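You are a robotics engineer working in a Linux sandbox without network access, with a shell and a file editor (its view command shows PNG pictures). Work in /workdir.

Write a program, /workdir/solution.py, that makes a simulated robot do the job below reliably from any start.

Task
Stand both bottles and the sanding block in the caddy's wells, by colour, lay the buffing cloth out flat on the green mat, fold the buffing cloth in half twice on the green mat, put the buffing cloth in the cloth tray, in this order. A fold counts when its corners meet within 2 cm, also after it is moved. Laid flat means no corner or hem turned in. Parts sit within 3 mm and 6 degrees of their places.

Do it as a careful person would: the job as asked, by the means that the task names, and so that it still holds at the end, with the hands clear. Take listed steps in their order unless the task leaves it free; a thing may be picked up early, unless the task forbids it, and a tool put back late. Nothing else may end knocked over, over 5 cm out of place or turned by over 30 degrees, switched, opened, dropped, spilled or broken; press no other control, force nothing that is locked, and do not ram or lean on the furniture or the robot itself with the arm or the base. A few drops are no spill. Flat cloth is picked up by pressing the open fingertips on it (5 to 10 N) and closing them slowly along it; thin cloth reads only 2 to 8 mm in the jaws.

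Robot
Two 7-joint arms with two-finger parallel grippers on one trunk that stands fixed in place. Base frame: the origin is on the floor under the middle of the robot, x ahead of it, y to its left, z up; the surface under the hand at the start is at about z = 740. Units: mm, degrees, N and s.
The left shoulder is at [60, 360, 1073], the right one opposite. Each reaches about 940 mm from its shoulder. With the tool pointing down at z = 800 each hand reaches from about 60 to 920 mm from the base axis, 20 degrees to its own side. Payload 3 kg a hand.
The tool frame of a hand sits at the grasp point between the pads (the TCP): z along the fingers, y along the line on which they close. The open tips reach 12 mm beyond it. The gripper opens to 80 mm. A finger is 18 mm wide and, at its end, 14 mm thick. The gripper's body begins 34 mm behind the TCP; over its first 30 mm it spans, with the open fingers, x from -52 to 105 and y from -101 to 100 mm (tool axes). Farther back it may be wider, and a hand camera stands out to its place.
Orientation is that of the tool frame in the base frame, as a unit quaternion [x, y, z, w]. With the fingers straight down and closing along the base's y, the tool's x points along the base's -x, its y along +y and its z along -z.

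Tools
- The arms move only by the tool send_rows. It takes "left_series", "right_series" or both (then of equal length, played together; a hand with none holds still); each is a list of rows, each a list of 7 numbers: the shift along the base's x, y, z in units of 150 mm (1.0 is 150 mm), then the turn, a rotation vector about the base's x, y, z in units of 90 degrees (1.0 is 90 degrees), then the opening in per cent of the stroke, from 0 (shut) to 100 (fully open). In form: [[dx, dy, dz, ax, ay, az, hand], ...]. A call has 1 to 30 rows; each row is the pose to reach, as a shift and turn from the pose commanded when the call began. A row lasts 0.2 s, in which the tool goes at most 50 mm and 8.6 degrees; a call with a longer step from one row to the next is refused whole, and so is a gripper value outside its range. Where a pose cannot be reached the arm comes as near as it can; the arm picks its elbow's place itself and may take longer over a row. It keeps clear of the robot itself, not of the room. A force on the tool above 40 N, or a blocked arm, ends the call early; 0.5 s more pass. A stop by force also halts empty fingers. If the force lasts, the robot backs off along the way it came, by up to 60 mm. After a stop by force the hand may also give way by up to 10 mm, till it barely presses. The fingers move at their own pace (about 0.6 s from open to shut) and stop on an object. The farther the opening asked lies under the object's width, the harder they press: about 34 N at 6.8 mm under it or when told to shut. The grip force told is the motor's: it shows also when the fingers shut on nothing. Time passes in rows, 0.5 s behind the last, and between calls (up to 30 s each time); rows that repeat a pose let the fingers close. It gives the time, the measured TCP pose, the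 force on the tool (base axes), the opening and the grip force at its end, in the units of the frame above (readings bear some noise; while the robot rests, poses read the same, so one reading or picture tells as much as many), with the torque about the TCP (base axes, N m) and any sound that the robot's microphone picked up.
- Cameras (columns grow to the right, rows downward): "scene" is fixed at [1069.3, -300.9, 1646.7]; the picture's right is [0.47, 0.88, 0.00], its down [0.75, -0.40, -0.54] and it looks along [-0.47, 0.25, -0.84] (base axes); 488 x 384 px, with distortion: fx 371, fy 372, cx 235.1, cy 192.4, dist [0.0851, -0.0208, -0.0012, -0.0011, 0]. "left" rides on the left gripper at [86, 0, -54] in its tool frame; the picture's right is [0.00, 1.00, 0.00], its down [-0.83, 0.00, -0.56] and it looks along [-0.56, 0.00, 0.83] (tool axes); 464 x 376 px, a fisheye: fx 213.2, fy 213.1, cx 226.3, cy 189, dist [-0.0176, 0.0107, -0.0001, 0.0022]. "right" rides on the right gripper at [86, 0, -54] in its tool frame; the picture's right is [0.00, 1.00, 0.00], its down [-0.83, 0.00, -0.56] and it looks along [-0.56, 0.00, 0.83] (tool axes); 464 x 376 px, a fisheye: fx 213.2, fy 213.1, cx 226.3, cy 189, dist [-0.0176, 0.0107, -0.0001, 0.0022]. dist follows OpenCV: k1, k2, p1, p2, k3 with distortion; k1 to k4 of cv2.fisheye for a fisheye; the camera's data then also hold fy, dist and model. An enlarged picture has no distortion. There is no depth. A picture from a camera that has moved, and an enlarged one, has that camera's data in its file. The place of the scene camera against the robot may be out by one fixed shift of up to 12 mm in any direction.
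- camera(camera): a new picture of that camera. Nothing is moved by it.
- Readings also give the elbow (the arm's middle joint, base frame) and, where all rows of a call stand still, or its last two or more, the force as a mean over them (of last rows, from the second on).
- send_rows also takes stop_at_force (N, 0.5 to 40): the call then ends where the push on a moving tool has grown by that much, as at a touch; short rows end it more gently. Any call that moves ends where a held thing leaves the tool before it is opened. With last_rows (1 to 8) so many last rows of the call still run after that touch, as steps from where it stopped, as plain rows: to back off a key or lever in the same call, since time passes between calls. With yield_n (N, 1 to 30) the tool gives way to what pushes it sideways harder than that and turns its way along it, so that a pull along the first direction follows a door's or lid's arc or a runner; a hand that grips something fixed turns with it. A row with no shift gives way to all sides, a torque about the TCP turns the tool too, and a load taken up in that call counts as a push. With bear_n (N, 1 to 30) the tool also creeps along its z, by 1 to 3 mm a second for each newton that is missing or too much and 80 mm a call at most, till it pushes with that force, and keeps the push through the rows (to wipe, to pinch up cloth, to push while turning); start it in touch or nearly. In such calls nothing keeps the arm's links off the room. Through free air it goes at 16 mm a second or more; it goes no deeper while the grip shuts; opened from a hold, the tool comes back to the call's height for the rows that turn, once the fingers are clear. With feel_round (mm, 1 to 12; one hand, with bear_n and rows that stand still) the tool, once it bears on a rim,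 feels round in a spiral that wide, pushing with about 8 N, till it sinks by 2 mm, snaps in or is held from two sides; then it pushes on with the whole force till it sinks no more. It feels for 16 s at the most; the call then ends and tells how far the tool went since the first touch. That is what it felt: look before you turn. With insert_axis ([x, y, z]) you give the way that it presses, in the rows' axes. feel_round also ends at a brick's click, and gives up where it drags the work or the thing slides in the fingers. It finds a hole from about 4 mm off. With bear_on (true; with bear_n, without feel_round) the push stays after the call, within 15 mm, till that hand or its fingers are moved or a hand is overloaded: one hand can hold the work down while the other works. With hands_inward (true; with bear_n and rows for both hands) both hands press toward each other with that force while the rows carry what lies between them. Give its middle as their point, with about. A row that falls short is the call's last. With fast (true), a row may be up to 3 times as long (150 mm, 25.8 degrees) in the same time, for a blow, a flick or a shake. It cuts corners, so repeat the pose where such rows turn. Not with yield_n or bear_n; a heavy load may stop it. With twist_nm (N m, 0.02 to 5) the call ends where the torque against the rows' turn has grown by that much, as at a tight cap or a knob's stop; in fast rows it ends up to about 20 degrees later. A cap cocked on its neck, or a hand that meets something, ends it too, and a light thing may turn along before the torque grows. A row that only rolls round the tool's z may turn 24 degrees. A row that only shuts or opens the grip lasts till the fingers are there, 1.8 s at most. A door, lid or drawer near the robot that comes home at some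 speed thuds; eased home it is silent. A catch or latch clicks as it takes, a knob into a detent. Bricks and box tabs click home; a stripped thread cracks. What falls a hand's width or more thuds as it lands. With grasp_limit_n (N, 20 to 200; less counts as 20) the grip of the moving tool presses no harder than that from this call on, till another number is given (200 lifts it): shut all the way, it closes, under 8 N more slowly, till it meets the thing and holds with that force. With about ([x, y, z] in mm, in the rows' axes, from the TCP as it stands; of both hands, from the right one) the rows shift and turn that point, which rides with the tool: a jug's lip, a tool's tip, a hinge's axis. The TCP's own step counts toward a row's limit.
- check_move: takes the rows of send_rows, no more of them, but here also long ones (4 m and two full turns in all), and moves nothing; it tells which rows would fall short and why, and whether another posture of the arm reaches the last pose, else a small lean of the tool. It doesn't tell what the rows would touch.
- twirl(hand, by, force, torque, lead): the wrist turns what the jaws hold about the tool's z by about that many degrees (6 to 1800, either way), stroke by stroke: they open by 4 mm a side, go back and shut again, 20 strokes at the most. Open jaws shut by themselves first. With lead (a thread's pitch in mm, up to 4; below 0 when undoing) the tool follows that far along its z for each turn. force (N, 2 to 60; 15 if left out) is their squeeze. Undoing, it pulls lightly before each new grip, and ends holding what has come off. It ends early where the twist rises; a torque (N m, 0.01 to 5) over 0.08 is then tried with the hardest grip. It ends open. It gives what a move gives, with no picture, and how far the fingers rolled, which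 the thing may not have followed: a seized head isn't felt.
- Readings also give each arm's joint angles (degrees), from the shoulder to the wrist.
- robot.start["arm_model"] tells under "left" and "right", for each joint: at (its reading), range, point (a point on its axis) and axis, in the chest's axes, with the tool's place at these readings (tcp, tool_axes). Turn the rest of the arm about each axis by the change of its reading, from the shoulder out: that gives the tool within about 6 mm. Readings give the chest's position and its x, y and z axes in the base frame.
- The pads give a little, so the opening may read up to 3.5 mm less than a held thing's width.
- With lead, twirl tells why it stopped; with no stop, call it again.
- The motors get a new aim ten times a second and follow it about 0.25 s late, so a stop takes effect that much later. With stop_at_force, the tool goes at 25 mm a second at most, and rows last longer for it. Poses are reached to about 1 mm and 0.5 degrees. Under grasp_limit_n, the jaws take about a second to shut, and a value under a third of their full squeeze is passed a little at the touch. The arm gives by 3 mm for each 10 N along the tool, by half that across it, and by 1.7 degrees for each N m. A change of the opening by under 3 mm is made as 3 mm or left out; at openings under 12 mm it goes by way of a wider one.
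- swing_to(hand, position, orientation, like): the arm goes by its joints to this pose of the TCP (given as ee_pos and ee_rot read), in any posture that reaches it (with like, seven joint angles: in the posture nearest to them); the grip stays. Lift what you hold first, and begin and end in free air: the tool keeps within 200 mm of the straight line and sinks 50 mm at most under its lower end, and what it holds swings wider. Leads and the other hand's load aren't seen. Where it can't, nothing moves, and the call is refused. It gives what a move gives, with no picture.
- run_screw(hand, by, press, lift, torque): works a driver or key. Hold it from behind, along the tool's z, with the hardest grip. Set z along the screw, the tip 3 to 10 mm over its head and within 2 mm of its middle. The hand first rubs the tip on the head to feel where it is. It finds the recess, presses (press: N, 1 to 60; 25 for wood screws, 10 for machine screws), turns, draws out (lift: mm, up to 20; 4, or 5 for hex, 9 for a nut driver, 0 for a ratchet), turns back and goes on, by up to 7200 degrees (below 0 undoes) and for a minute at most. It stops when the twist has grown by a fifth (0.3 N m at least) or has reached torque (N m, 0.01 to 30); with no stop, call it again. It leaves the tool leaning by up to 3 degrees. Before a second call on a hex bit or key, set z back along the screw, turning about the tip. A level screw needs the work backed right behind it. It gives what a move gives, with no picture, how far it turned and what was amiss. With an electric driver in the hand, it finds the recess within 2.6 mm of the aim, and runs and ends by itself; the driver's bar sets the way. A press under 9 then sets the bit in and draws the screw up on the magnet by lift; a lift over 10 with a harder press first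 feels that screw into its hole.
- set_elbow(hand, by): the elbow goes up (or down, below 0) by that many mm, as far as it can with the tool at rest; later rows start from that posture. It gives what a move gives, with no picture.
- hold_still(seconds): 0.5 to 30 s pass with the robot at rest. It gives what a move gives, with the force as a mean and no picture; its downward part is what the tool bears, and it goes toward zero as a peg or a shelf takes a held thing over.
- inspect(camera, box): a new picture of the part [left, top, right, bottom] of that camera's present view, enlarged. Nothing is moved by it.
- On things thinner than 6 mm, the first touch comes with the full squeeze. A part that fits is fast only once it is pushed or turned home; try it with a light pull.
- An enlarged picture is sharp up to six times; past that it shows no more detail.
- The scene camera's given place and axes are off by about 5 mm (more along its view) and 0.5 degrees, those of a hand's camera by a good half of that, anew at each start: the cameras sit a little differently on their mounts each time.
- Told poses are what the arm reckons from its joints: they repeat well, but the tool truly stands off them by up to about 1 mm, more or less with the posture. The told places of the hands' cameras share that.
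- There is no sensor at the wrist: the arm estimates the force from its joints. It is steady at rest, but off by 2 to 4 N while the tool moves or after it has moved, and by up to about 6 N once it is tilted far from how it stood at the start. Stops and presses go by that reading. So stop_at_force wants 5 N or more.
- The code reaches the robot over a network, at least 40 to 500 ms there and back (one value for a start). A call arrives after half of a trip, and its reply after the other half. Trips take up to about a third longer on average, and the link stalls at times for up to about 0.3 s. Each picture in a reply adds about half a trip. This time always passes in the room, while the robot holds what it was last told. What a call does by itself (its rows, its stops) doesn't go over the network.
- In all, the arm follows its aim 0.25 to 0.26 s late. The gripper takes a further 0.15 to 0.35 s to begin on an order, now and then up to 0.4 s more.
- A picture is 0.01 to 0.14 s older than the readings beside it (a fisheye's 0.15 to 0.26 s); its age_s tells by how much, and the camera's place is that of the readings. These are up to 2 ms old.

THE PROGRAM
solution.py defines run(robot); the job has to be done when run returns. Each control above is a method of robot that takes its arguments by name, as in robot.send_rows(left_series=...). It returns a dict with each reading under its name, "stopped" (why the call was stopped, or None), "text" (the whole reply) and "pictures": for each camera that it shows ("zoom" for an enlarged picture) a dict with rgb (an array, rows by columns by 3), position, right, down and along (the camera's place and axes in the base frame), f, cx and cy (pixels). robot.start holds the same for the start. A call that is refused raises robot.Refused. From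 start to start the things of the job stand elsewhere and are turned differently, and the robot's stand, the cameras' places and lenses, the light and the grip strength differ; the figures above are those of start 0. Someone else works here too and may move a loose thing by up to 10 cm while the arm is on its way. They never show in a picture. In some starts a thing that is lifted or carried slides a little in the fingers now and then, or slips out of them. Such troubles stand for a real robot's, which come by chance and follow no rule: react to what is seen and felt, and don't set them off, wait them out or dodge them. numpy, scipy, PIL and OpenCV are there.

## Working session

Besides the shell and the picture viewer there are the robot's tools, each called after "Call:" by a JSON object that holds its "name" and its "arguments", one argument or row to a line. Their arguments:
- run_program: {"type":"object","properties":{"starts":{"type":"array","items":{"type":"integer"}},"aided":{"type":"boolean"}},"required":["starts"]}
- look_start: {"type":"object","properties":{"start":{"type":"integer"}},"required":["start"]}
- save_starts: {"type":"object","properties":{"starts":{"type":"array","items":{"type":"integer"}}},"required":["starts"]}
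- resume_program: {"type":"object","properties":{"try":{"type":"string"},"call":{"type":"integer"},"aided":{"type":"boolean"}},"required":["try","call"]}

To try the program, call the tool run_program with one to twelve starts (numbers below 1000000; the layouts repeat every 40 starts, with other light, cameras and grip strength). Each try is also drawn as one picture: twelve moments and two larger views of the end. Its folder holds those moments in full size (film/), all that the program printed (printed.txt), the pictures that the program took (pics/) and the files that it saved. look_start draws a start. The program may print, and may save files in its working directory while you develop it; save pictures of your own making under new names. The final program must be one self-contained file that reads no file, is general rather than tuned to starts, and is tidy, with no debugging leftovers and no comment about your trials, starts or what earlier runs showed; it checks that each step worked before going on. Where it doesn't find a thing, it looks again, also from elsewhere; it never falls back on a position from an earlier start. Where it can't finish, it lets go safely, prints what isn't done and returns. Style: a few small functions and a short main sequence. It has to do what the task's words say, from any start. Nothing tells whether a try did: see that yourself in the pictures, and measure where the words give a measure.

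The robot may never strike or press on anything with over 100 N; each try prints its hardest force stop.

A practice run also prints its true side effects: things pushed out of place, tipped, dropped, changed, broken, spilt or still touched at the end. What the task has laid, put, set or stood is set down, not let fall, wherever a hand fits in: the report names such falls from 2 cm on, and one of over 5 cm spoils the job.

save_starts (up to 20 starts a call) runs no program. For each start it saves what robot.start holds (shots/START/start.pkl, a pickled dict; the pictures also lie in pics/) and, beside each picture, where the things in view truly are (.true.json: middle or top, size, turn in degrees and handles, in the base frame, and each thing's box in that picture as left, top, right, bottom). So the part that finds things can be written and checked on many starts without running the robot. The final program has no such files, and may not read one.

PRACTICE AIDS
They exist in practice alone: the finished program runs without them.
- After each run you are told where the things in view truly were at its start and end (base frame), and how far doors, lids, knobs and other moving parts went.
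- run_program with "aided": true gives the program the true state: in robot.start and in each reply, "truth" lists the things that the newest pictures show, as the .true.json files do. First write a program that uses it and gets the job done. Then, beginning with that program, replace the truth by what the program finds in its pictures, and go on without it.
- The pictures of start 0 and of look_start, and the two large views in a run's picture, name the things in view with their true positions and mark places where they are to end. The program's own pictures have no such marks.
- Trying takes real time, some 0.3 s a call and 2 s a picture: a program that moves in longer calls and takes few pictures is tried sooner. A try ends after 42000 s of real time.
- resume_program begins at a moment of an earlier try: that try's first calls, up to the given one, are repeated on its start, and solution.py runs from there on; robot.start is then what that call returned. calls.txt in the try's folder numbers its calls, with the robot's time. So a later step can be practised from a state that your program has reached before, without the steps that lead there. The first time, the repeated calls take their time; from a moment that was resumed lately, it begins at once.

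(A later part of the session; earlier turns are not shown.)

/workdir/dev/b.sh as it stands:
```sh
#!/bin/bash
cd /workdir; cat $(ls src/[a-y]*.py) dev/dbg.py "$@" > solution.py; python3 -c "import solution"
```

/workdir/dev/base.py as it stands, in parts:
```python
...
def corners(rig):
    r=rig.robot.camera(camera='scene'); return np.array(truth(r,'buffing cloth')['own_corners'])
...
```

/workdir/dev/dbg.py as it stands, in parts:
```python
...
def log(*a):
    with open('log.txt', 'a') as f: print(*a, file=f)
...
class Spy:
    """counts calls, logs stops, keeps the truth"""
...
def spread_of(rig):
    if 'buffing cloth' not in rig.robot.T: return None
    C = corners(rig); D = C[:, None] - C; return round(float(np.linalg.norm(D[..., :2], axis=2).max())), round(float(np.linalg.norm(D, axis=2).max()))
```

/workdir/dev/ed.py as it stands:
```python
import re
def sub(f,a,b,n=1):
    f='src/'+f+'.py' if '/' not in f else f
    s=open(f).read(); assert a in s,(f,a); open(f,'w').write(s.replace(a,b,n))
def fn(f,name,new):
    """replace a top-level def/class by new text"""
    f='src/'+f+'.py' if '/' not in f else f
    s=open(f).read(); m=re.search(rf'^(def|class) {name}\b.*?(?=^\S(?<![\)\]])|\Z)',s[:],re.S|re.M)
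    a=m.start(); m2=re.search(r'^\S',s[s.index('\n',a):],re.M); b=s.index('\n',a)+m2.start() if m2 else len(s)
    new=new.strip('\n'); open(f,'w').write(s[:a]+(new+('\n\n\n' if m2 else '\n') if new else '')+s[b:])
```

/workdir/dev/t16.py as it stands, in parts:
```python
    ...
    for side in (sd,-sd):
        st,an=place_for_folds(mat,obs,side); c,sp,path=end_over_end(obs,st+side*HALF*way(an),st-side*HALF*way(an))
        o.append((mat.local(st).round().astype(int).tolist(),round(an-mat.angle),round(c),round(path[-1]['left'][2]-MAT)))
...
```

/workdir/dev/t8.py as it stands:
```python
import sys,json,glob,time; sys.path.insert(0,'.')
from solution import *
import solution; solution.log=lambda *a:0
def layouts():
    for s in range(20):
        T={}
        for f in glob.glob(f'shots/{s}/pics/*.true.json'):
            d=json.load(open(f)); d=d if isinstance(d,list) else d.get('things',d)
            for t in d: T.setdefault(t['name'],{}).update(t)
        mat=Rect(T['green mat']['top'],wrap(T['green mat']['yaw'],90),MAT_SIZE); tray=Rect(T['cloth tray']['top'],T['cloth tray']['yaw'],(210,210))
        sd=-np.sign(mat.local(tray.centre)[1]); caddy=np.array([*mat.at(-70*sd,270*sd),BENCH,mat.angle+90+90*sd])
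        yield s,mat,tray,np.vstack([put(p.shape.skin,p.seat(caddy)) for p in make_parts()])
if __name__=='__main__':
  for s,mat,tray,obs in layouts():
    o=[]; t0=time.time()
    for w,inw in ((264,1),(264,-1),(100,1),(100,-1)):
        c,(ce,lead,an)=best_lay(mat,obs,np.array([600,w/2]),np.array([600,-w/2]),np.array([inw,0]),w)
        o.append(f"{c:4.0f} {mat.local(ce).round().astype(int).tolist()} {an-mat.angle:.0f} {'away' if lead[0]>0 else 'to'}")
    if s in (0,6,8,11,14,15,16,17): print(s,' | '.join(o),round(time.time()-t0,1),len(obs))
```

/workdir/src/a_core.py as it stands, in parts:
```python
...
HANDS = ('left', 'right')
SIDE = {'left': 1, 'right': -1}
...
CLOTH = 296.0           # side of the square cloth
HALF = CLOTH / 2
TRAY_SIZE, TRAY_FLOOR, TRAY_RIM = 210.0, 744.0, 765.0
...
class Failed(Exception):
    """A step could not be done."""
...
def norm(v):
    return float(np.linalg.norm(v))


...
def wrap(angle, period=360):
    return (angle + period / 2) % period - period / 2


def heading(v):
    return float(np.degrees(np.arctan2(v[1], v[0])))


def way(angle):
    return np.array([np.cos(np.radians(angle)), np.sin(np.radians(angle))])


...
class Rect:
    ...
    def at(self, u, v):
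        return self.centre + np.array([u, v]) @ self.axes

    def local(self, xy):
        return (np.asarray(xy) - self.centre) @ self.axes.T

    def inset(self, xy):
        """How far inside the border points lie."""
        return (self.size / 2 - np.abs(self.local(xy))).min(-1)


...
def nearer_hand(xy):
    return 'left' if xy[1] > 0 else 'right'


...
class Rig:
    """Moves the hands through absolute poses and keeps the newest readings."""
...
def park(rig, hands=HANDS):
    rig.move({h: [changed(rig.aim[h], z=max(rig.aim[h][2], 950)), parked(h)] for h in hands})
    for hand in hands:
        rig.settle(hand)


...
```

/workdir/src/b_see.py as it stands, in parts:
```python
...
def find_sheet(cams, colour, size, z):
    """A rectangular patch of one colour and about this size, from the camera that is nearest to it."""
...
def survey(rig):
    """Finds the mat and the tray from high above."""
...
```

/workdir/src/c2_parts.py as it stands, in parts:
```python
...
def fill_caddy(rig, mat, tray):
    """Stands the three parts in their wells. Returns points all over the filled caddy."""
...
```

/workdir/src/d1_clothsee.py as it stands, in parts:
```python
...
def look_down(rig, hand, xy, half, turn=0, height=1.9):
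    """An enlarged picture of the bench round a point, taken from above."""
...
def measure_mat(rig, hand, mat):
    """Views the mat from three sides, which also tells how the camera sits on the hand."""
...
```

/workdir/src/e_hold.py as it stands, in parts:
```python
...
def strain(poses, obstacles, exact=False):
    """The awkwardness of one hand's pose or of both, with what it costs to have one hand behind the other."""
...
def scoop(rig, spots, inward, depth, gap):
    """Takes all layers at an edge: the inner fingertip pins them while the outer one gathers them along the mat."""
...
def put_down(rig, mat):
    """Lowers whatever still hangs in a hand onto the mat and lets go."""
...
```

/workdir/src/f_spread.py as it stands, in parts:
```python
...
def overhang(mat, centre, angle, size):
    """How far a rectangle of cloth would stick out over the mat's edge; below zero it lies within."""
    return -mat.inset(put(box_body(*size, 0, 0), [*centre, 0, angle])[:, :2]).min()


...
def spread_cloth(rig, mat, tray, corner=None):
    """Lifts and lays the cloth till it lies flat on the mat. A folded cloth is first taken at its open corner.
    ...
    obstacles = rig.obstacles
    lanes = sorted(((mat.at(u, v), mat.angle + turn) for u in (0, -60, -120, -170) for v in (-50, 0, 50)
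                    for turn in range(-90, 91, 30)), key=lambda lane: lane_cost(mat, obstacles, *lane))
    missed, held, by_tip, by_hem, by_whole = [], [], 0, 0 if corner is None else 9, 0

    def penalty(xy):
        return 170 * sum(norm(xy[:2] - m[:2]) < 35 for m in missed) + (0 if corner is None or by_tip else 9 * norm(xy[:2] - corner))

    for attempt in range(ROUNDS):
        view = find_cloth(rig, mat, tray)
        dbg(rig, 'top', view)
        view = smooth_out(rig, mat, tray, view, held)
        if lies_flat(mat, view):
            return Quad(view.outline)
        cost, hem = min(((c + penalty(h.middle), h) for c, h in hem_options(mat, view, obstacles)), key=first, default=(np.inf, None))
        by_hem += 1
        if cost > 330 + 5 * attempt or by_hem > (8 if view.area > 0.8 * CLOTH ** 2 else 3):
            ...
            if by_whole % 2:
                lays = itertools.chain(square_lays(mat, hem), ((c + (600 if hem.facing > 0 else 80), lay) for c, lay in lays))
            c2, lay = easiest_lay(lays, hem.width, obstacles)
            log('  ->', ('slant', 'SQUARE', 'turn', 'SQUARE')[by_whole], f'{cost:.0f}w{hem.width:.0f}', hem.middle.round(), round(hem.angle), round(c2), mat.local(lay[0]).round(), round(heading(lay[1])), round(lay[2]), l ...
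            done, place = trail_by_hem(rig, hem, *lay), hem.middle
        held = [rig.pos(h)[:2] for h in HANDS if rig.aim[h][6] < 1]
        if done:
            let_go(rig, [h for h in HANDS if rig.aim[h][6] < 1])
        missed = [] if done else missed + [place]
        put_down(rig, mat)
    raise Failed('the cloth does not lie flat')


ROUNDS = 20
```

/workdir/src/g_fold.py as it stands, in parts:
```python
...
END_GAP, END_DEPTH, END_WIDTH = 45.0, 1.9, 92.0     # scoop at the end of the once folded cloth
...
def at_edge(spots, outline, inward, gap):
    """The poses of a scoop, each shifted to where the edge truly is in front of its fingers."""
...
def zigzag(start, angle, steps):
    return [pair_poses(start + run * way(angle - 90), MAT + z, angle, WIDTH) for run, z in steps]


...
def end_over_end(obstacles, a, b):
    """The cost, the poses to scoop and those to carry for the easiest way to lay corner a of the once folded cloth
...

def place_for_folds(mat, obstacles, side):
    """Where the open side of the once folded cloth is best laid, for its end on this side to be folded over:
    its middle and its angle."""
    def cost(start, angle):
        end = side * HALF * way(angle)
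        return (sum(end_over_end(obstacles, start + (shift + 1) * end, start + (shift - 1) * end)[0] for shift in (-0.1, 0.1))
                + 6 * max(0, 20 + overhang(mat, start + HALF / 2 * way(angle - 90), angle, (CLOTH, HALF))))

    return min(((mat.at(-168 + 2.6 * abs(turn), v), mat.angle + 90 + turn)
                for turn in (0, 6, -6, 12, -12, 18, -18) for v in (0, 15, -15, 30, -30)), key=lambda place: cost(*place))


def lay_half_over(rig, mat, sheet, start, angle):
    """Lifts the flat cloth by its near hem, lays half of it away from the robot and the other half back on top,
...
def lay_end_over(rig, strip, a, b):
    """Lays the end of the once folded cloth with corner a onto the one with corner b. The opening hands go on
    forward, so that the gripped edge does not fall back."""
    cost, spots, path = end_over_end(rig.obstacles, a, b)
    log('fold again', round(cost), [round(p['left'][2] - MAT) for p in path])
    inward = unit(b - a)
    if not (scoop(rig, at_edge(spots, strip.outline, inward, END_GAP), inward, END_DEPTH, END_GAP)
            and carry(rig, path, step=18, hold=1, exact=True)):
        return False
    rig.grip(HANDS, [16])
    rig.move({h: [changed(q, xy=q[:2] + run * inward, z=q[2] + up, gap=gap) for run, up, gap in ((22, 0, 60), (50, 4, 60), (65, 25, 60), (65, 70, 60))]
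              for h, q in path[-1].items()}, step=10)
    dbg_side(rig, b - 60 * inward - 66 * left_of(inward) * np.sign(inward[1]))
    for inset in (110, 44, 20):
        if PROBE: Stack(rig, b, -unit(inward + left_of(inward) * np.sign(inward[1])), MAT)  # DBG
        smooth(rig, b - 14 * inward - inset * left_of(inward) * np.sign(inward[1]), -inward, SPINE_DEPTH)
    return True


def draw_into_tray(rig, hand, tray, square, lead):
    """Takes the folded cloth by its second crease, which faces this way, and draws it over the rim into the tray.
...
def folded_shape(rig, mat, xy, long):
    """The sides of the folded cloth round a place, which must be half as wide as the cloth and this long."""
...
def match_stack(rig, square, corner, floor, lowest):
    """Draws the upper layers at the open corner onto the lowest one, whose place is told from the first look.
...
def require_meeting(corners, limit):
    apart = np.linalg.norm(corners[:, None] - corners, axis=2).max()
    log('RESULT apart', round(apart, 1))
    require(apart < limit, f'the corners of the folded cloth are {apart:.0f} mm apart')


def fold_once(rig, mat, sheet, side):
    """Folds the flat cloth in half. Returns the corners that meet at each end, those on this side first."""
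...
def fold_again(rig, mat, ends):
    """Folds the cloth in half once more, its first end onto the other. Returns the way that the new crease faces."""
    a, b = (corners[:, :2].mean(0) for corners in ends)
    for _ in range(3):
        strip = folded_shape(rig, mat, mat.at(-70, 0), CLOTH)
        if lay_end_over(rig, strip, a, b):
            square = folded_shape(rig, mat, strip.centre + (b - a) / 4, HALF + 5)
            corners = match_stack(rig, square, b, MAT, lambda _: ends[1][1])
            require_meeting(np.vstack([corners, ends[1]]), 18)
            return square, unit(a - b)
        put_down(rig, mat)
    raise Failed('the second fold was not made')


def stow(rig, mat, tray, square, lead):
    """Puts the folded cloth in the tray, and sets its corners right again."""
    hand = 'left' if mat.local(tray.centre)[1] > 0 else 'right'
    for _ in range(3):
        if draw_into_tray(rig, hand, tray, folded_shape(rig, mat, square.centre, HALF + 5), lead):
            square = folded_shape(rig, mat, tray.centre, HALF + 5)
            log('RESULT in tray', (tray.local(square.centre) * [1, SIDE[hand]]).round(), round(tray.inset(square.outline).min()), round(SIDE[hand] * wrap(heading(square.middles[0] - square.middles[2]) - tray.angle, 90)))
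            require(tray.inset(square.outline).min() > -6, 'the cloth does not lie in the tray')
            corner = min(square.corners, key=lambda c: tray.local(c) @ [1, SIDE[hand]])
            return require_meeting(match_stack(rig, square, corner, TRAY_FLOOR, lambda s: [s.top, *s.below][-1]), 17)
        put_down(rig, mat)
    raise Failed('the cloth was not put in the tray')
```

View /workdir/dev/m1.png

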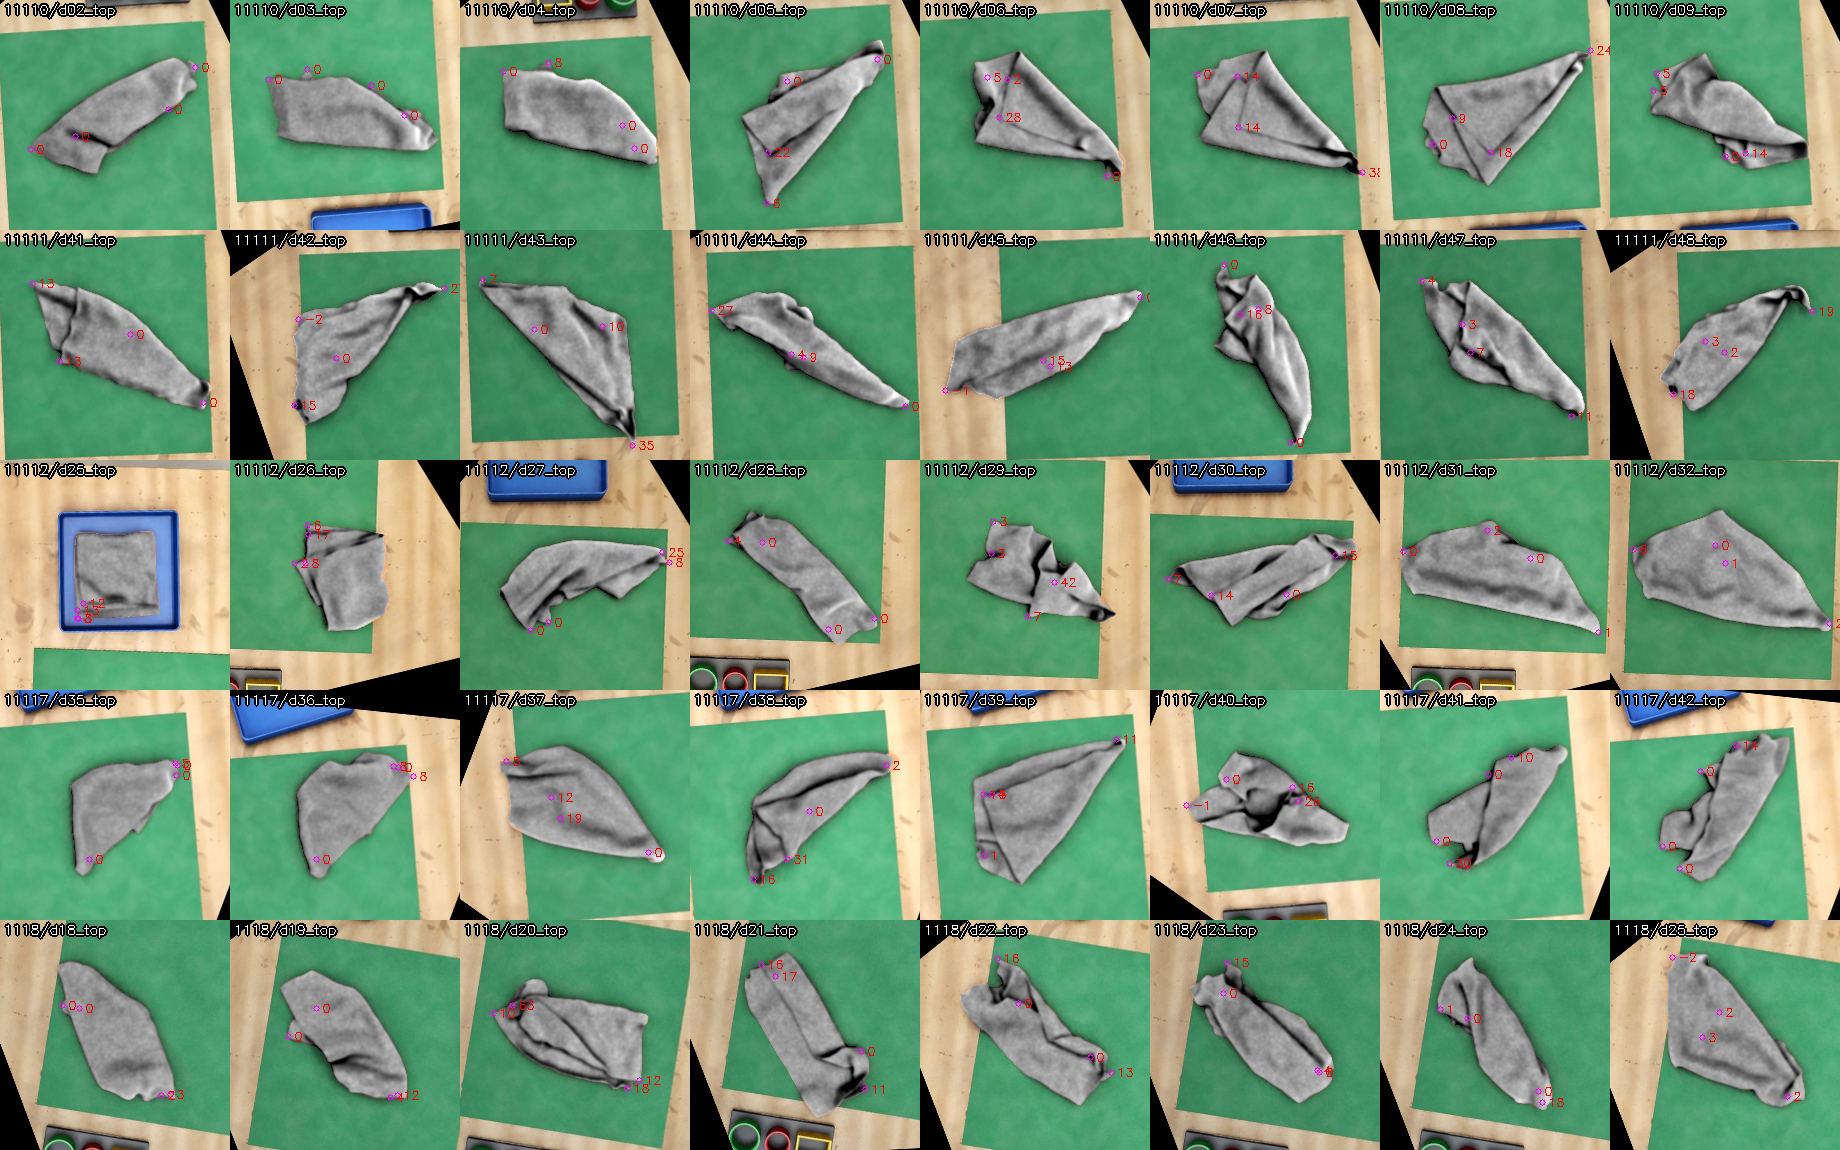

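```bash
cd /workdir && cat dev/t16.py | head -30; python3 - <<'EOF'
import sys; sys.path.insert(0,'dev')
from ed import *
sub('f_spread','''        missed = [] if done else missed + [place]
''','''        missed = (held if by_hem == 0 and by_tip % 4 != 1 else []) if done else missed + [place]
''')
sub('f_spread','norm(xy[:2] - m[:2]) < 35','norm(xy[:2] - m[:2]) < 45')
sub('f_spread','range(ROUNDS)','range(45)')
sub('f_spread','\n\n\nROUNDS = 20\n','\n')
fn('g_fold','place_for_folds','''
def place_for_folds(mat, obstacles, side):
    """Where the open side of the once folded cloth is best laid, for its end on this side to be folded over:
    its middle and its angle."""
    def cost(start, angle):
        end = side * HALF * way(angle)
        return (sum(end_over_end(obstacles, start + error + end, start + error - end)[0] for error in ((12, -15), (12, 15)))
                + strain(zigzag(start, angle, [(210, 130)])[0], obstacles)
                + 6 * max(0, 20 + overhang(mat, start + HALF / 2 * way(angle - 90), angle, (CLOTH, HALF))))

    return min(((mat.at(-168 + 2.4 * abs(turn), v), mat.angle + 90 + turn)
                for turn in (0, 6, -6, 12, -12, 18, -18) for v in (0, 15, -15, 30, -30)), key=lambda place: cost(*place))
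''')
fn('g_fold','stow','''
def stow(rig, mat, tray, square, lead):
    """Puts the folded cloth in the tray, and sets its corners right again."""
    hand = 'left' if mat.local(tray.centre)[1] > 0 else 'right'
    for _ in range(3):
        if draw_into_tray(rig, hand, tray, folded_shape(rig, mat, square.centre, HALF + 5), lead):
            square = folded_shape(rig, mat, tray.centre, HALF + 5)
            log('RESULT in tray', (tray.local(square.centre) * [1, SIDE[hand]]).round(), round(tray.inset(square.outline).min()), round(SIDE[hand] * wrap(heading(square.middles[0] - square.middles[2]) - tray.angle, 90)))
            require(tray.inset(square.outline).min() > -6, 'the cloth does not lie in the tray')
            corner = min(square.corners, key=lambda c: tray.local(c) @ [1, SIDE[hand]])
            return require_meeting(match_stack(rig, square, corner, TRAY_FLOOR, lambda s: [s.top, *s.below][-1]), 19)
        put_down(rig, mat)
    raise Failed('the cloth was not put in the tray')
''')
sub('g_fold','ends[1]]), 18)','ends[1]]), 19)')
open('src/h_main.py','w').write('''

# ---------------------------------------------------------------- the job

def find_tray(rig, tray, caddy):
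    """Looks where the tray stands now, and notes its rim and the caddy as the things to keep clear of."""
    cam = look_down(rig, nearer_hand(tray.centre), tray.centre, 230)
    tray = find_sheet([cam], 'blue', TRAY_SIZE, TRAY_RIM - 3) or survey(rig)[1]
    rim = [[*tray.at(*p), TRAY_RIM] for t in np.linspace(-105, 105, 15) for edge in (-105, 105) for p in ((t, edge), (edge, t))]
    rig.obstacles = np.vstack([caddy, rim])
    log('tray', (tray.centre - rig.robot.T['cloth tray_top']['top'][:2]).round(), round(wrap(tray.angle - rig.robot.T['cloth tray_top']['yaw'], 90)))
    return tray


def do_cloth(rig, mat, tray, caddy):
    """Spreads the cloth, folds it twice and stows it. Where a step goes wrong, it is spread anew."""
    side, open_corner = int(np.sign(mat.local(tray.centre)[1])), None
    for attempts_left in range(11, -1, -1):
        try:
            tray = find_tray(rig, tray, caddy)
            sheet, open_corner = spread_cloth(rig, mat, tray, open_corner), None
            dbg_flat(rig, mat, sheet, side)
            ends = fold_once(rig, mat, sheet, side)
            open_corner = ends[1][0, :2]
            square, lead = fold_again(rig, mat, ends)
            tray = find_tray(rig, tray, caddy)
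            open_corner = tray.at(-HALF / 2, -side * HALF / 2)
            stow(rig, mat, tray, square, lead)
            dbg_done(rig)
            return
        except Failed as problem:
            dbg_failed(rig, problem)
            put_down(rig, mat)
            if not attempts_left:
                raise


def run(robot):
    robot = Spy(robot)  # DBG
    rig = Rig(robot)
    robot.rig = rig  # DBG
    try:
        mat, tray = survey(rig)
        rig.obstacles = caddy = fill_caddy(rig, mat, tray)
        for hand in HANDS:
            mat = measure_mat(rig, hand, mat)
        rig.mat_dbg = (mat.centre, mat.angle, mat.size)  # DBG
        do_cloth(rig, mat, tray, caddy)
    except (Failed, robot.Refused) as problem:
        print('The job is not done:', problem)
    park(rig)
''')
EOF
cat >> dev/q.py <<'EOF'
BUDGET=2600
class TimeUp(Failed): pass
def dbg_flat(rig,mat,sheet,side):
    rig.side=side; rig.top=np.argsort(corners(rig)[:,0])[:2]
    log('RESULT flat',np.round(sheet.spans),round(sheet.blunt),round(sheet.ragged),rig.truth_cloth['lies_open'],rig.truth_cloth['top_z'],'call',rig.robot.calls,'real',round(time.time()-_T0))
def dbg_done(rig):
    log('RESULT DONE',spread_of(rig),'real',round(time.time()-_T0))
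    if time.time()-_T0<BUDGET: raise Failed('again')
def dbg_failed(rig,problem):
    log('RESULT FAILED',problem,'real',round(time.time()-_T0))
    if time.time()-_T0>BUDGET+300: raise Failed('time')
EOF
cat > dev/k8.py <<'EOF'
def require(c,p):
    if not c and ('apart' in p or 'turned in' in p): log('RESULT WOULD FAIL',p)
    elif not c: raise Failed(p)
EOF
dev/b.sh dev/q.py dev/k8.py; grep '^fold once' runs/111_start16/log.txt; grep -A12 '^fold once' runs/111_start16/log.txt | grep corners
```

```text
import sys; sys.path.insert(0,'dev')
from t8 import *
for s,mat,tray,obs in layouts():
    obs=np.vstack([obs,[[*tray.at(*p),TRAY_RIM] for t in np.linspace(-105,105,15) for e in (-105,105) for p in ((t,e),(e,t))]])
    sd=np.sign(mat.local(tray.centre)[1]); o=[]
    for side in (sd,-sd):
        st,an=place_for_folds(mat,obs,side); c,sp,path=end_over_end(obs,st+side*HALF*way(an),st-side*HALF*way(an))
        o.append((mat.local(st).round().astype(int).tolist(),round(an-mat.angle),round(c),round(path[-1]['left'][2]-MAT)))
    print(s,mat.centre.round(),round(mat.angle),'tray',mat.local(tray.centre).round(),round(tray.angle-mat.angle),*o)
fold once [-168.   15.] 90 call 98
fold once [-168.   15.] 90 call 221
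fold once [-168.   15.] 90 call 583
  corners [548. 218.] [615. -69.] [ 11. -16.]
  corners [547. 217.] [617. -69.] [ 1. -1.]
  corners [535. 207.] [607. -71.] [  1. -23.]
  corners [538. 206.] [612. -72.] [ 4. -1.]
  corners [554. 233.] [594. -45.] [4. 4.]
  corners [556. 234.] [600. -43.] [4. 1.]
```

```bash
cd /workdir && cat > dev/t16.py <<'EOF'
import sys; sys.path.insert(0,'dev')
from t8 import *
import time
for s,mat,tray,obs in layouts():
    obs=np.vstack([obs,[[*tray.at(*p),TRAY_RIM] for t in np.linspace(-105,105,15) for e in (-105,105) for p in ((t,e),(e,t))]])
    side=np.sign(mat.local(tray.centre)[1]); t=time.time()
    st,an=place_for_folds(mat,obs,side); t=time.time()-t
    print(s,mat.centre.round(),round(mat.angle),int(side),mat.local(st).round(),round(an-mat.angle),[round(end_over_end(obs,st+e+side*HALF*way(an),st+e-side*HALF*way(an))[0]) for e in ((0,0),(12,-22),(12,22))],[round(strain(p,obs)) for p in zigzag(st,an,[(210,130),(170,108)])],round(t,1))
EOF
python3 dev/t16.py
```

```text
0 [609. -15.] 0 1 [-154.   15.] 96 [88, 100, 87] [1, 1] 0.7
1 [676.  40.] 0 -1 [-168.   30.] 90 [167, 232, 321] [1, 1] 1.2
2 [634.  75.] 2 1 [-139.   -0.] 102 [67, 72, 60] [1, 1] 0.9
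3 [650. -18.] 3 1 [-154.   15.] 96 [102, 140, 99] [1, 1] 0.9
4 [695. -17.] -4 -1 [-154.  -15.] 84 [148, 154, 188] [2, 1] 1.4
5 [686.  50.] -4 1 [-125.  -15.] 108 [133, 184, 147] [7, 2] 1.4
6 [ 748. -235.] -14 -1 [-168.   30.] 90 [193, 705, 398] [18, 12] 2.8
7 [705.  66.] 6 1 [-139.    0.] 102 [107, 158, 116] [9, 6] 1.9
8 [728. 127.] 10 -1 [-168.   30.] 90 [172, 336, 248] [10, 6] 2.5
9 [695. 104.] 8 -1 [-168.   30.] 90 [108, 165, 196] [6, 1] 1.9
10 [627.  96.] -3 1 [-125.  -30.] 108 [65, 74, 65] [2, 1] 1.0
11 [698. 151.] -2 1 [-125.  -15.] 108 [82, 113, 114] [14, 10] 2.2
12 [680.   2.] 2 -1 [-139.   -0.] 78 [162, 168, 219] [1, 1] 1.2
13 [638.  34.] -2 1 [-139.   -0.] 102 [77, 94, 95] [1, 1] 0.8
14 [709. 166.] -9 1 [-125.  -30.] 108 [189, 218, 695] [13, 9] 2.5
15 [724.  32.] 8 1 [-154.   15.] 96 [174, 225, 185] [7, 2] 2.1
16 [739. 107.] 11 -1 [-168.   30.] 90 [316, 760, 408] [10, 6] 2.6
17 [ 688. -132.] -5 -1 [-125.   15.] 72 [57, 59, 80] [13, 9] 1.8
18 [653.  34.] 7 1 [-154.   15.] 96 [84, 94, 76] [1, 1] 0.9
19 [613.  19.] -1 1 [-154.   15.] 96 [76, 87, 75] [1, 1] 0.7
```

```bash
cd /workdir && python3 - <<'EOF'
import sys; sys.path.insert(0,'dev')
from ed import *
sub('g_fold','''    return min(((mat.at(-168 + 2.4 * abs(turn), v), mat.angle + 90 + turn)
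                for turn in (0, 6, -6, 12, -12, 18, -18) for v in (0, 15, -15, 30, -30)), key=lambda place: cost(*place))''','''    return min(((mat.at(u + 2.4 * abs(turn), v), mat.angle + 90 + side * turn)
                for u in (-168, -181) for v in range(-40, 41, 16) for turn in range(0, 25, 6)), key=lambda place: cost(*place))''')
sub('g_fold','((12, -15), (12, 15))','((8, -15), (8, 15))')
sub('g_fold','''    if not (scoop(rig, at_edge(spots, strip.outline, inward, END_GAP)''','''    require(cost < 560, 'the end of the folded cloth is out of reach')
    if not (scoop(rig, at_edge(spots, strip.outline, inward, END_GAP)''')
EOF
python3 dev/t16.py | grep -E '^(1|6|8|12|14|15|16) '; dev/b.sh dev/q.py dev/k8.py
```

```text
1 [676.  40.] 0 -1 [-168.   30.] 90 [167, 232, 321] [1, 1] 1.2
6 [ 748. -235.] -14 -1 [-168.   30.] 90 [193, 705, 398] [18, 12] 2.8
8 [728. 127.] 10 -1 [-168.   30.] 90 [172, 336, 248] [10, 6] 2.5
12 [680.   2.] 2 -1 [-139.   -0.] 78 [162, 168, 219] [1, 1] 1.2
14 [709. 166.] -9 1 [-125.  -30.] 108 [189, 218, 695] [13, 9] 2.5
15 [724.  32.] 8 1 [-154.   15.] 96 [174, 225, 185] [7, 2] 2.2
16 [739. 107.] 11 -1 [-168.   30.] 90 [316, 760, 408] [10, 6] 2.7
```

Call:
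{"name": "run_program", "arguments": {
  "starts": [0,1,3,5,6,7,9,13,14,15,16,18],
  "aided": true
}}

```text
start 0: the program ran to its end; ended at 1808 s after 796 calls; force stops 4, the hardest at 51 N; side effects: none; picture: runs/123_start0/film.png
truly, at the start (base frame, mm): polish bottle middle [852.0, -316.0, 790.0], turned -155.0 degrees; sealant bottle middle [525.0, -319.0, 786.0], turned 58.0 degrees; sanding block middle [676.0, -437.0, 763.0], turned -91.0 degrees; buffing cloth middle [568.0, 45.0, 763.0], its own corners [[608.0, -19.0, 743.0], [663.0, 52.0, 767.0], [519.0, 28.0, 743.0], [504.0, -41.0, 753.0]], 22% lying open; green mat top [609.0, -15.0, 742.0], turned 90.0 degrees; cloth tray top [691.0, 353.0, 744.0], turned 73.0 degrees; polishing caddy middle [680.0, -285.0, 754.0], turned -180.0 degrees; red plug middle [583.0, -530.0, 746.0], turned 90.0 degrees; right lamp cluster middle [485.0, -601.0, 804.0], turned 90.0 degrees; red plug middle [583.0, -580.0, 746.0], turned 90.0 degrees; red test lead middle [702.0, -555.0, 742.0]; cloth tray middle [691.0, 353.0, 752.0], turned 73.0 degrees; blue plug middle [583.0, -630.0, 746.0], turned 90.0 degrees; blue plug middle [583.0, -680.0, 746.0], turned 90.0 degrees
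truly, at the end (base frame, mm): polish bottle middle [743.0, -284.0, 798.0], turned -47.0 degrees; sealant bottle middle [684.0, -285.0, 794.0], turned 23.0 degrees; sanding block middle [623.0, -285.0, 771.0], turned 1.0 degrees; buffing cloth middle [692.0, 359.0, 752.0], its own corners [[629.0, 309.0, 749.0], [644.0, 327.0, 775.0], [595.0, 306.0, 750.0], [633.0, 311.0, 771.0]], 26% lying open; green mat top [609.0, -15.0, 742.0], turned 90.0 degrees; cloth tray top [691.0, 353.0, 744.0], turned 73.0 degrees; right lamp cluster middle [485.0, -601.0, 804.0], turned 90.0 degrees

start 1: the program ran to its end; ended at 3010 s after 1129 calls; force stops 2, the hardest at 40 N; side effects: none; picture: runs/123_start1/film.png
truly, at the start (base frame, mm): polish bottle middle [469.0, 362.0, 790.0], turned 165.0 degrees; sealant bottle middle [713.0, 391.0, 786.0], turned 54.0 degrees; sanding block middle [623.0, 385.0, 763.0], turned 14.0 degrees; buffing cloth middle [671.0, 64.0, 763.0], its own corners [[608.0, 93.0, 746.0], [598.0, 2.0, 760.0], [724.0, 95.0, 743.0], [688.0, 166.0, 743.0]], 23% lying open; green mat top [676.0, 40.0, 742.0], turned -90.0 degrees; cloth tray top [654.0, -304.0, 744.0], turned -99.0 degrees; blue test lead middle [590.0, 681.0, 742.0]; cloth tray middle [654.0, -304.0, 752.0], turned -99.0 degrees; red test lead middle [590.0, 581.0, 742.0]
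truly, at the end (base frame, mm): polish bottle middle [546.0, 312.0, 798.0], turned 179.0 degrees; sealant bottle middle [604.0, 309.0, 794.0], turned 82.0 degrees; sanding block middle [666.0, 309.0, 771.0], turned -1.0 degrees; buffing cloth middle [674.0, -19.0, 754.0], its own corners [[848.0, -111.0, 748.0], [664.0, 7.0, 750.0], [540.0, 101.0, 765.0], [653.0, 0.0, 750.0]], 32% lying open; green mat top [676.0, 40.0, 742.0], turned -90.0 degrees; cloth tray top [654.0, -304.0, 744.0], turned -99.0 degrees
The job is not done: time

start 3: the program ran to its end; ended at 1583 s after 763 calls; force stops 2, the hardest at 51 N; side effects: none; picture: runs/123_start3/film.png
truly, at the start (base frame, mm): polish bottle middle [803.0, -377.0, 790.0], turned 156.0 degrees; sealant bottle middle [525.0, -371.0, 786.0], turned -92.0 degrees; sanding block middle [627.0, -382.0, 763.0], turned -106.0 degrees; buffing cloth middle [662.0, -13.0, 762.0], its own corners [[716.0, -37.0, 743.0], [752.0, 25.0, 758.0], [599.0, -42.0, 743.0], [603.0, -103.0, 747.0]], 23% lying open; green mat top [650.0, -18.0, 742.0], turned 93.0 degrees; cloth tray top [747.0, 351.0, 744.0], turned 92.0 degrees; wiring chart middle [407.0, -824.0, 930.0], turned 93.0 degrees; right lamp cluster middle [559.0, -609.0, 804.0], turned 93.0 degrees; breakout box middle [562.0, -815.0, 786.0], turned 93.0 degrees; cloth tray middle [747.0, 351.0, 752.0], turned 92.0 degrees
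truly, at the end (base frame, mm): polish bottle middle [799.0, -280.0, 798.0], turned 117.0 degrees; sealant bottle middle [739.0, -283.0, 794.0], turned -73.0 degrees; sanding block middle [678.0, -287.0, 771.0], turned -176.0 degrees; buffing cloth middle [755.0, 343.0, 749.0], its own corners [[717.0, 251.0, 754.0], [696.0, 267.0, 753.0], [692.0, 267.0, 747.0], [699.0, 273.0, 767.0]], 26% lying open; green mat top [650.0, -18.0, 742.0], turned 93.0 degrees; cloth tray top [748.0, 351.0, 744.0], turned 92.0 degrees; right lamp cluster middle [559.0, -609.0, 804.0], turned 93.0 degrees
The job is not done: the tray was not found

start 5: the program ran to its end; ended at 2353 s after 1030 calls; force stops 1, the hardest at 40 N; side effects: none; picture: runs/123_start5/film.png
truly, at the start (base frame, mm): polish bottle middle [763.0, -383.0, 790.0], turned -50.0 degrees; sealant bottle middle [537.0, -292.0, 786.0], turned -34.0 degrees; sanding block middle [659.0, -336.0, 763.0], turned -30.0 degrees; buffing cloth middle [646.0, 117.0, 762.0], its own corners [[696.0, 48.0, 743.0], [738.0, 115.0, 757.0], [568.0, 120.0, 743.0], [608.0, 59.0, 754.0]], 24% lying open; green mat top [686.0, 50.0, 742.0], turned 86.0 degrees; cloth tray top [773.0, 383.0, 744.0], turned 80.0 degrees; right lamp cluster middle [518.0, -525.0, 804.0], turned 86.0 degrees; red plug middle [621.0, -462.0, 746.0], turned 86.0 degrees; cloth tray middle [773.0, 383.0, 752.0], turned 80.0 degrees; polishing caddy middle [736.0, -225.0, 754.0], turned 176.0 degrees; red plug middle [617.0, -512.0, 746.0], turned 86.0 degrees
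truly, at the end (base frame, mm): polish bottle middle [797.0, -230.0, 798.0], turned -68.0 degrees; sealant bottle middle [740.0, -225.0, 794.0], turned -79.0 degrees; sanding block middle [678.0, -221.0, 771.0], turned -4.0 degrees; buffing cloth middle [773.0, 373.0, 749.0], its own corners [[689.0, 317.0, 746.0], [696.0, 320.0, 745.0], [700.0, 318.0, 767.0], [709.0, 297.0, 759.0]], 27% lying open; green mat top [686.0, 50.0, 742.0], turned 86.0 degrees; cloth tray top [773.0, 383.0, 744.0], turned 80.0 degrees; right lamp cluster middle [518.0, -525.0, 804.0], turned 86.0 degrees; wiring chart middle [339.0, -717.0, 930.0], turned 86.0 degrees

start 6: the program ran to its end; ended at 3304 s after 1232 calls; force stops 6, the hardest at 49 N; side effects: none; picture: runs/123_start6/film.png
truly, at the start (base frame, mm): polish bottle middle [523.0, 111.0, 790.0], turned 143.0 degrees; sealant bottle middle [874.0, 12.0, 786.0], turned 113.0 degrees; sanding block middle [604.0, 213.0, 763.0], turned -174.0 degrees; buffing cloth middle [796.0, -281.0, 759.0], its own corners [[747.0, -244.0, 743.0], [695.0, -300.0, 768.0], [840.0, -295.0, 743.0], [838.0, -186.0, 743.0]], 27% lying open; green mat top [748.0, -235.0, 742.0], turned -104.0 degrees; cloth tray top [692.0, -598.0, 744.0], turned -119.0 degrees; polishing caddy middle [744.0, 44.0, 754.0], turned -14.0 degrees; red test lead middle [787.0, 311.0, 742.0]; red plug middle [897.0, 259.0, 746.0], turned -104.0 degrees
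truly, at the end (base frame, mm): polish bottle middle [683.0, 59.0, 798.0], turned 174.0 degrees; sealant bottle middle [740.0, 44.0, 794.0], turned -173.0 degrees; sanding block middle [800.0, 30.0, 771.0], turned -14.0 degrees; buffing cloth middle [634.0, -260.0, 755.0], its own corners [[799.0, -337.0, 760.0], [632.0, -262.0, 743.0], [468.0, -180.0, 741.0], [649.0, -149.0, 761.0]], 36% lying open; green mat top [748.0, -235.0, 742.0], turned -104.0 degrees; cloth tray top [692.0, -598.0, 744.0], turned -119.0 degrees
The job is not done: time

start 7: the program ran to its end; ended at 1421 s after 723 calls; force stops 0; side effects: none; picture: runs/123_start7/film.png
truly, at the start (base frame, mm): polish bottle middle [906.0, -379.0, 790.0], turned 58.0 degrees; sealant bottle middle [674.0, -315.0, 786.0], turned 119.0 degrees; sanding block middle [645.0, -244.0, 763.0], turned -7.0 degrees; buffing cloth middle [686.0, 74.0, 761.0], its own corners [[751.0, 57.0, 743.0], [772.0, 139.0, 759.0], [653.0, 61.0, 759.0], [629.0, -25.0, 752.0]], 23% lying open; green mat top [705.0, 66.0, 742.0], turned 96.0 degrees; cloth tray top [700.0, 440.0, 744.0], turned 76.0 degrees; wiring chart middle [498.0, -750.0, 930.0], turned 96.0 degrees; cloth tray middle [700.0, 440.0, 752.0], turned 76.0 degrees; right lamp cluster middle [640.0, -529.0, 804.0], turned 96.0 degrees; breakout box middle [653.0, -734.0, 786.0], turned 96.0 degrees
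truly, at the end (base frame, mm): polish bottle middle [864.0, -190.0, 798.0], turned 124.0 degrees; sealant bottle middle [806.0, -195.0, 794.0], turned 93.0 degrees; sanding block middle [744.0, -202.0, 771.0], turned 6.0 degrees; buffing cloth middle [704.0, 432.0, 749.0], its own corners [[641.0, 361.0, 766.0], [626.0, 371.0, 748.0], [626.0, 371.0, 746.0], [626.0, 382.0, 756.0]], 26% lying open; green mat top [705.0, 66.0, 742.0], turned 96.0 degrees; cloth tray top [700.0, 440.0, 744.0], turned 76.0 degrees; wiring chart middle [498.0, -750.0, 930.0], turned 96.0 degrees; right lamp cluster middle [640.0, -529.0, 804.0], turned 96.0 degrees
The job is not done: the tray was not found

start 9: the program ran to its end; ended at 2593 s after 972 calls; force stops 2, the hardest at 51 N; side effects: none; picture: runs/123_start9/film.png
truly, at the start (base frame, mm): polish bottle middle [442.0, 392.0, 790.0], turned 20.0 degrees; sealant bottle middle [742.0, 475.0, 786.0], turned -79.0 degrees; sanding block middle [531.0, 466.0, 763.0], turned 99.0 degrees; buffing cloth middle [697.0, 166.0, 764.0], its own corners [[642.0, 178.0, 743.0], [634.0, 95.0, 753.0], [737.0, 210.0, 743.0], [690.0, 285.0, 751.0]], 21% lying open; green mat top [695.0, 104.0, 742.0], turned -82.0 degrees; cloth tray top [690.0, -249.0, 744.0], turned -79.0 degrees; blue test lead middle [515.0, 725.0, 742.0]; red test lead middle [529.0, 626.0, 742.0]; cloth tray middle [690.0, -249.0, 752.0], turned -79.0 degrees; blue plug middle [629.0, 766.0, 746.0], turned -82.0 degrees; green plug middle [622.0, 816.0, 746.0], turned -82.0 degrees; blue plug middle [636.0, 717.0, 746.0], turned -82.0 degrees
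truly, at the end (base frame, mm): polish bottle middle [525.0, 353.0, 798.0], turned 11.0 degrees; sealant bottle middle [584.0, 361.0, 794.0], turned -58.0 degrees; sanding block middle [645.0, 370.0, 771.0], turned -172.0 degrees; buffing cloth middle [689.0, -250.0, 750.0], its own corners [[615.0, -231.0, 751.0], [638.0, -183.0, 755.0], [605.0, -202.0, 750.0], [608.0, -201.0, 748.0]], 25% lying open; green mat top [695.0, 104.0, 742.0], turned -82.0 degrees; cloth tray top [690.0, -249.0, 744.0], turned -79.0 degrees

start 13: the program ran to its end; ended at 1127 s after 489 calls; force stops 1, the hardest at 44 N; side effects: none; picture: runs/123_start13/film.png
truly, at the start (base frame, mm): polish bottle middle [783.0, -376.0, 790.0], turned 135.0 degrees; sealant bottle middle [525.0, -263.0, 786.0], turned -147.0 degrees; sanding block middle [701.0, -372.0, 763.0], turned 3.0 degrees; buffing cloth middle [554.0, -41.0, 761.0], its own corners [[608.0, -46.0, 743.0], [618.0, 29.0, 766.0], [522.0, -80.0, 743.0], [559.0, -147.0, 748.0]], 23% lying open; green mat top [638.0, 34.0, 742.0], turned 88.0 degrees; cloth tray top [811.0, 352.0, 744.0], turned 83.0 degrees; polishing caddy middle [700.0, -238.0, 754.0], turned 178.0 degrees; red plug middle [594.0, -480.0, 746.0], turned 88.0 degrees; right lamp cluster middle [494.0, -546.0, 804.0], turned 88.0 degrees; red test lead middle [712.0, -508.0, 742.0]; red plug middle [593.0, -530.0, 746.0], turned 88.0 degrees; blue plug middle [591.0, -579.0, 746.0], turned 88.0 degrees; cloth tray middle [811.0, 352.0, 752.0], turned 83.0 degrees; blue test lead middle [709.0, -608.0, 742.0]
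truly, at the end (base frame, mm): polish bottle middle [762.0, -240.0, 798.0], turned 146.0 degrees; sealant bottle middle [704.0, -237.0, 794.0], turned 123.0 degrees; sanding block middle [642.0, -236.0, 771.0], turned -2.0 degrees; buffing cloth middle [812.0, 366.0, 749.0], its own corners [[740.0, 296.0, 750.0], [734.0, 304.0, 747.0], [734.0, 321.0, 763.0], [754.0, 323.0, 750.0]], 26% lying open; green mat top [638.0, 34.0, 742.0], turned 88.0 degrees; cloth tray top [811.0, 352.0, 744.0], turned 83.0 degrees; right lamp cluster middle [494.0, -546.0, 804.0], turned 88.0 degrees; wiring chart middle [324.0, -746.0, 930.0], turned 88.0 degrees
The job is not done: the tray was not found

start 14: the program ran to its end; ended at 2448 s after 1057 calls; force stops 4, the hardest at 40 N; side effects: none; picture: runs/123_start14/film.png
truly, at the start (base frame, mm): polish bottle middle [871.0, -199.0, 790.0], turned -47.0 degrees; sealant bottle middle [648.0, -206.0, 786.0], turned 137.0 degrees; sanding block middle [717.0, -303.0, 763.0], turned -109.0 degrees; buffing cloth middle [632.0, 199.0, 761.0], its own corners [[674.0, 166.0, 743.0], [711.0, 243.0, 762.0], [582.0, 173.0, 743.0], [610.0, 106.0, 743.0]], 22% lying open; green mat top [709.0, 166.0, 742.0], turned 81.0 degrees; cloth tray top [820.0, 501.0, 744.0], turned 94.0 degrees; red plug middle [605.0, -339.0, 746.0], turned 81.0 degrees; right lamp cluster middle [498.0, -394.0, 804.0], turned 81.0 degrees; red plug middle [598.0, -388.0, 746.0], turned 81.0 degrees; red test lead middle [719.0, -382.0, 742.0]; polishing caddy middle [738.0, -111.0, 754.0], turned 171.0 degrees; blue plug middle [590.0, -438.0, 746.0], turned 81.0 degrees; blue test lead middle [704.0, -481.0,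 742.0]; blue plug middle [583.0, -487.0, 746.0], turned 81.0 degrees; green plug middle [575.0, -537.0, 746.0], turned 81.0 degrees; breakout box middle [458.0, -595.0, 786.0], turned 81.0 degrees
truly, at the end (base frame, mm): polish bottle middle [800.0, -120.0, 798.0], turned -8.0 degrees; sealant bottle middle [742.0, -111.0, 794.0], turned 84.0 degrees; sanding block middle [682.0, -102.0, 771.0], turned -9.0 degrees; buffing cloth middle [814.0, 516.0, 751.0], its own corners [[770.0, 430.0, 754.0], [763.0, 439.0, 758.0], [728.0, 463.0, 747.0], [742.0, 462.0, 766.0]], 27% lying open; green mat top [709.0, 166.0, 742.0], turned 81.0 degrees; cloth tray top [820.0, 501.0, 744.0], turned 94.0 degrees; wiring chart middle [305.0, -572.0, 930.0], turned 81.0 degrees; right lamp cluster middle [498.0, -394.0, 804.0], turned 81.0 degrees; breakout box middle [458.0, -595.0, 786.0], turned 81.0 degrees

start 15: the program ran to its end; ended at 3271 s after 1211 calls; force stops 2, the hardest at 46 N; side effects: none; picture: runs/123_start15/film.png
truly, at the start (base frame, mm): polish bottle middle [963.0, -307.0, 790.0], turned 12.0 degrees; sealant bottle middle [617.0, -353.0, 786.0], turned -155.0 degrees; sanding block middle [695.0, -257.0, 763.0], turned -53.0 degrees; buffing cloth middle [751.0, 13.0, 763.0], its own corners [[817.0, -12.0, 743.0], [830.0, 68.0, 770.0], [699.0, -29.0, 749.0], [746.0, -82.0, 745.0]], 22% lying open; green mat top [724.0, 32.0, 742.0], turned 98.0 degrees; cloth tray top [680.0, 388.0, 744.0], turned 114.0 degrees; cloth tray middle [680.0, 388.0, 752.0], turned 114.0 degrees; right lamp cluster middle [679.0, -565.0, 804.0], turned 98.0 degrees; red plug middle [767.0, -482.0, 746.0], turned 98.0 degrees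; polishing caddy middle [830.0, -226.0, 754.0], turned -172.0 degrees; red plug middle [773.0, -532.0, 746.0], turned 98.0 degrees
truly, at the end (base frame, mm): polish bottle middle [891.0, -217.0, 798.0], turned -21.0 degrees; sealant bottle middle [833.0, -226.0, 794.0], turned 155.0 degrees; sanding block middle [772.0, -235.0, 771.0], turned -172.0 degrees; buffing cloth middle [614.0, -9.0, 744.0], its own corners [[638.0, 197.0, 748.0], [443.0, 5.0, 764.0], [581.0, -198.0, 762.0], [809.0, -37.0, 754.0]], 94% lying open; green mat top [724.0, 32.0, 742.0], turned 98.0 degrees; cloth tray top [680.0, 388.0, 744.0], turned 114.0 degrees
The job is not done: time

start 16: the program ran to its end; ended at 1917 s after 753 calls; force stops 2, the hardest at 53 N; side effects: none; picture: runs/123_start16/film.png
truly, at the start (base frame, mm): polish bottle middle [577.0, 442.0, 790.0], turned 43.0 degrees; sealant bottle middle [776.0, 553.0, 786.0], turned -138.0 degrees; sanding block middle [706.0, 540.0, 763.0], turned -161.0 degrees; buffing cloth middle [726.0, 51.0, 761.0], its own corners [[687.0, 90.0, 743.0], [637.0, 21.0, 757.0], [748.0, 90.0, 748.0], [761.0, 142.0, 745.0]], 20% lying open; green mat top [739.0, 107.0, 742.0], turned -79.0 degrees; cloth tray top [715.0, -262.0, 744.0], turned -65.0 degrees; blue test lead middle [530.0, 719.0, 742.0]; red test lead middle [549.0, 621.0, 742.0]
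truly, at the end (base frame, mm): polish bottle middle [559.0, 348.0, 798.0], turned 65.0 degrees; sealant bottle middle [616.0, 359.0, 794.0], turned 132.0 degrees; sanding block middle [678.0, 371.0, 771.0], turned 11.0 degrees; buffing cloth middle [720.0, -253.0, 754.0], its own corners [[638.0, -260.0, 755.0], [622.0, -210.0, 758.0], [655.0, -187.0, 761.0], [767.0, -324.0, 745.0]], 26% lying open; green mat top [739.0, 107.0, 742.0], turned -79.0 degrees; cloth tray top [715.0, -262.0, 744.0], turned -65.0 degrees

start 18: the program ran to its end; ended at 2150 s after 856 calls; force stops 3, the hardest at 56 N; side effects: none; picture: runs/123_start18/film.png
truly, at the start (base frame, mm): polish bottle middle [940.0, -252.0, 790.0], turned -38.0 degrees; sealant bottle middle [683.0, -404.0, 786.0], turned -77.0 degrees; sanding block middle [752.0, -359.0, 763.0], turned 88.0 degrees; buffing cloth middle [674.0, 37.0, 765.0], its own corners [[719.0, -6.0, 743.0], [745.0, 62.0, 767.0], [589.0, 20.0, 743.0], [618.0, -48.0, 757.0]], 22% lying open; green mat top [653.0, 34.0, 742.0], turned 97.0 degrees; cloth tray top [626.0, 388.0, 744.0], turned 98.0 degrees; cloth tray middle [626.0, 388.0, 752.0], turned 98.0 degrees; polishing caddy middle [754.0, -226.0, 754.0], turned -173.0 degrees; red plug middle [684.0, -481.0, 746.0], turned 97.0 degrees; right lamp cluster middle [595.0, -562.0, 804.0], turned 97.0 degrees; red plug middle [690.0, -531.0, 746.0], turned 97.0 degrees; red test lead middle [805.0, -492.0, 742.0]; blue plug middle [696.0, -580.0, 746.0], turned 97.0 degrees; blue plug middle [701.0, -630.0, 746.0], turned 97.0 degrees; blue test lead middle [817.0, -592.0, 742.0]
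truly, at the end (base frame, mm): polish bottle middle [816.0, -218.0, 798.0], turned -101.0 degrees; sealant bottle middle [758.0, -226.0, 794.0], turned 79.0 degrees; sanding block middle [697.0, -233.0, 771.0], turned 7.0 degrees; buffing cloth middle [629.0, 389.0, 749.0], its own corners [[574.0, 312.0, 750.0], [600.0, 296.0, 745.0], [564.0, 323.0, 750.0], [573.0, 306.0, 747.0]], 27% lying open; green mat top [653.0, 34.0, 742.0], turned 97.0 degrees; cloth tray top [626.0, 388.0, 744.0], turned 98.0 degrees; right lamp cluster middle [595.0, -562.0, 804.0], turned 97.0 degrees
```

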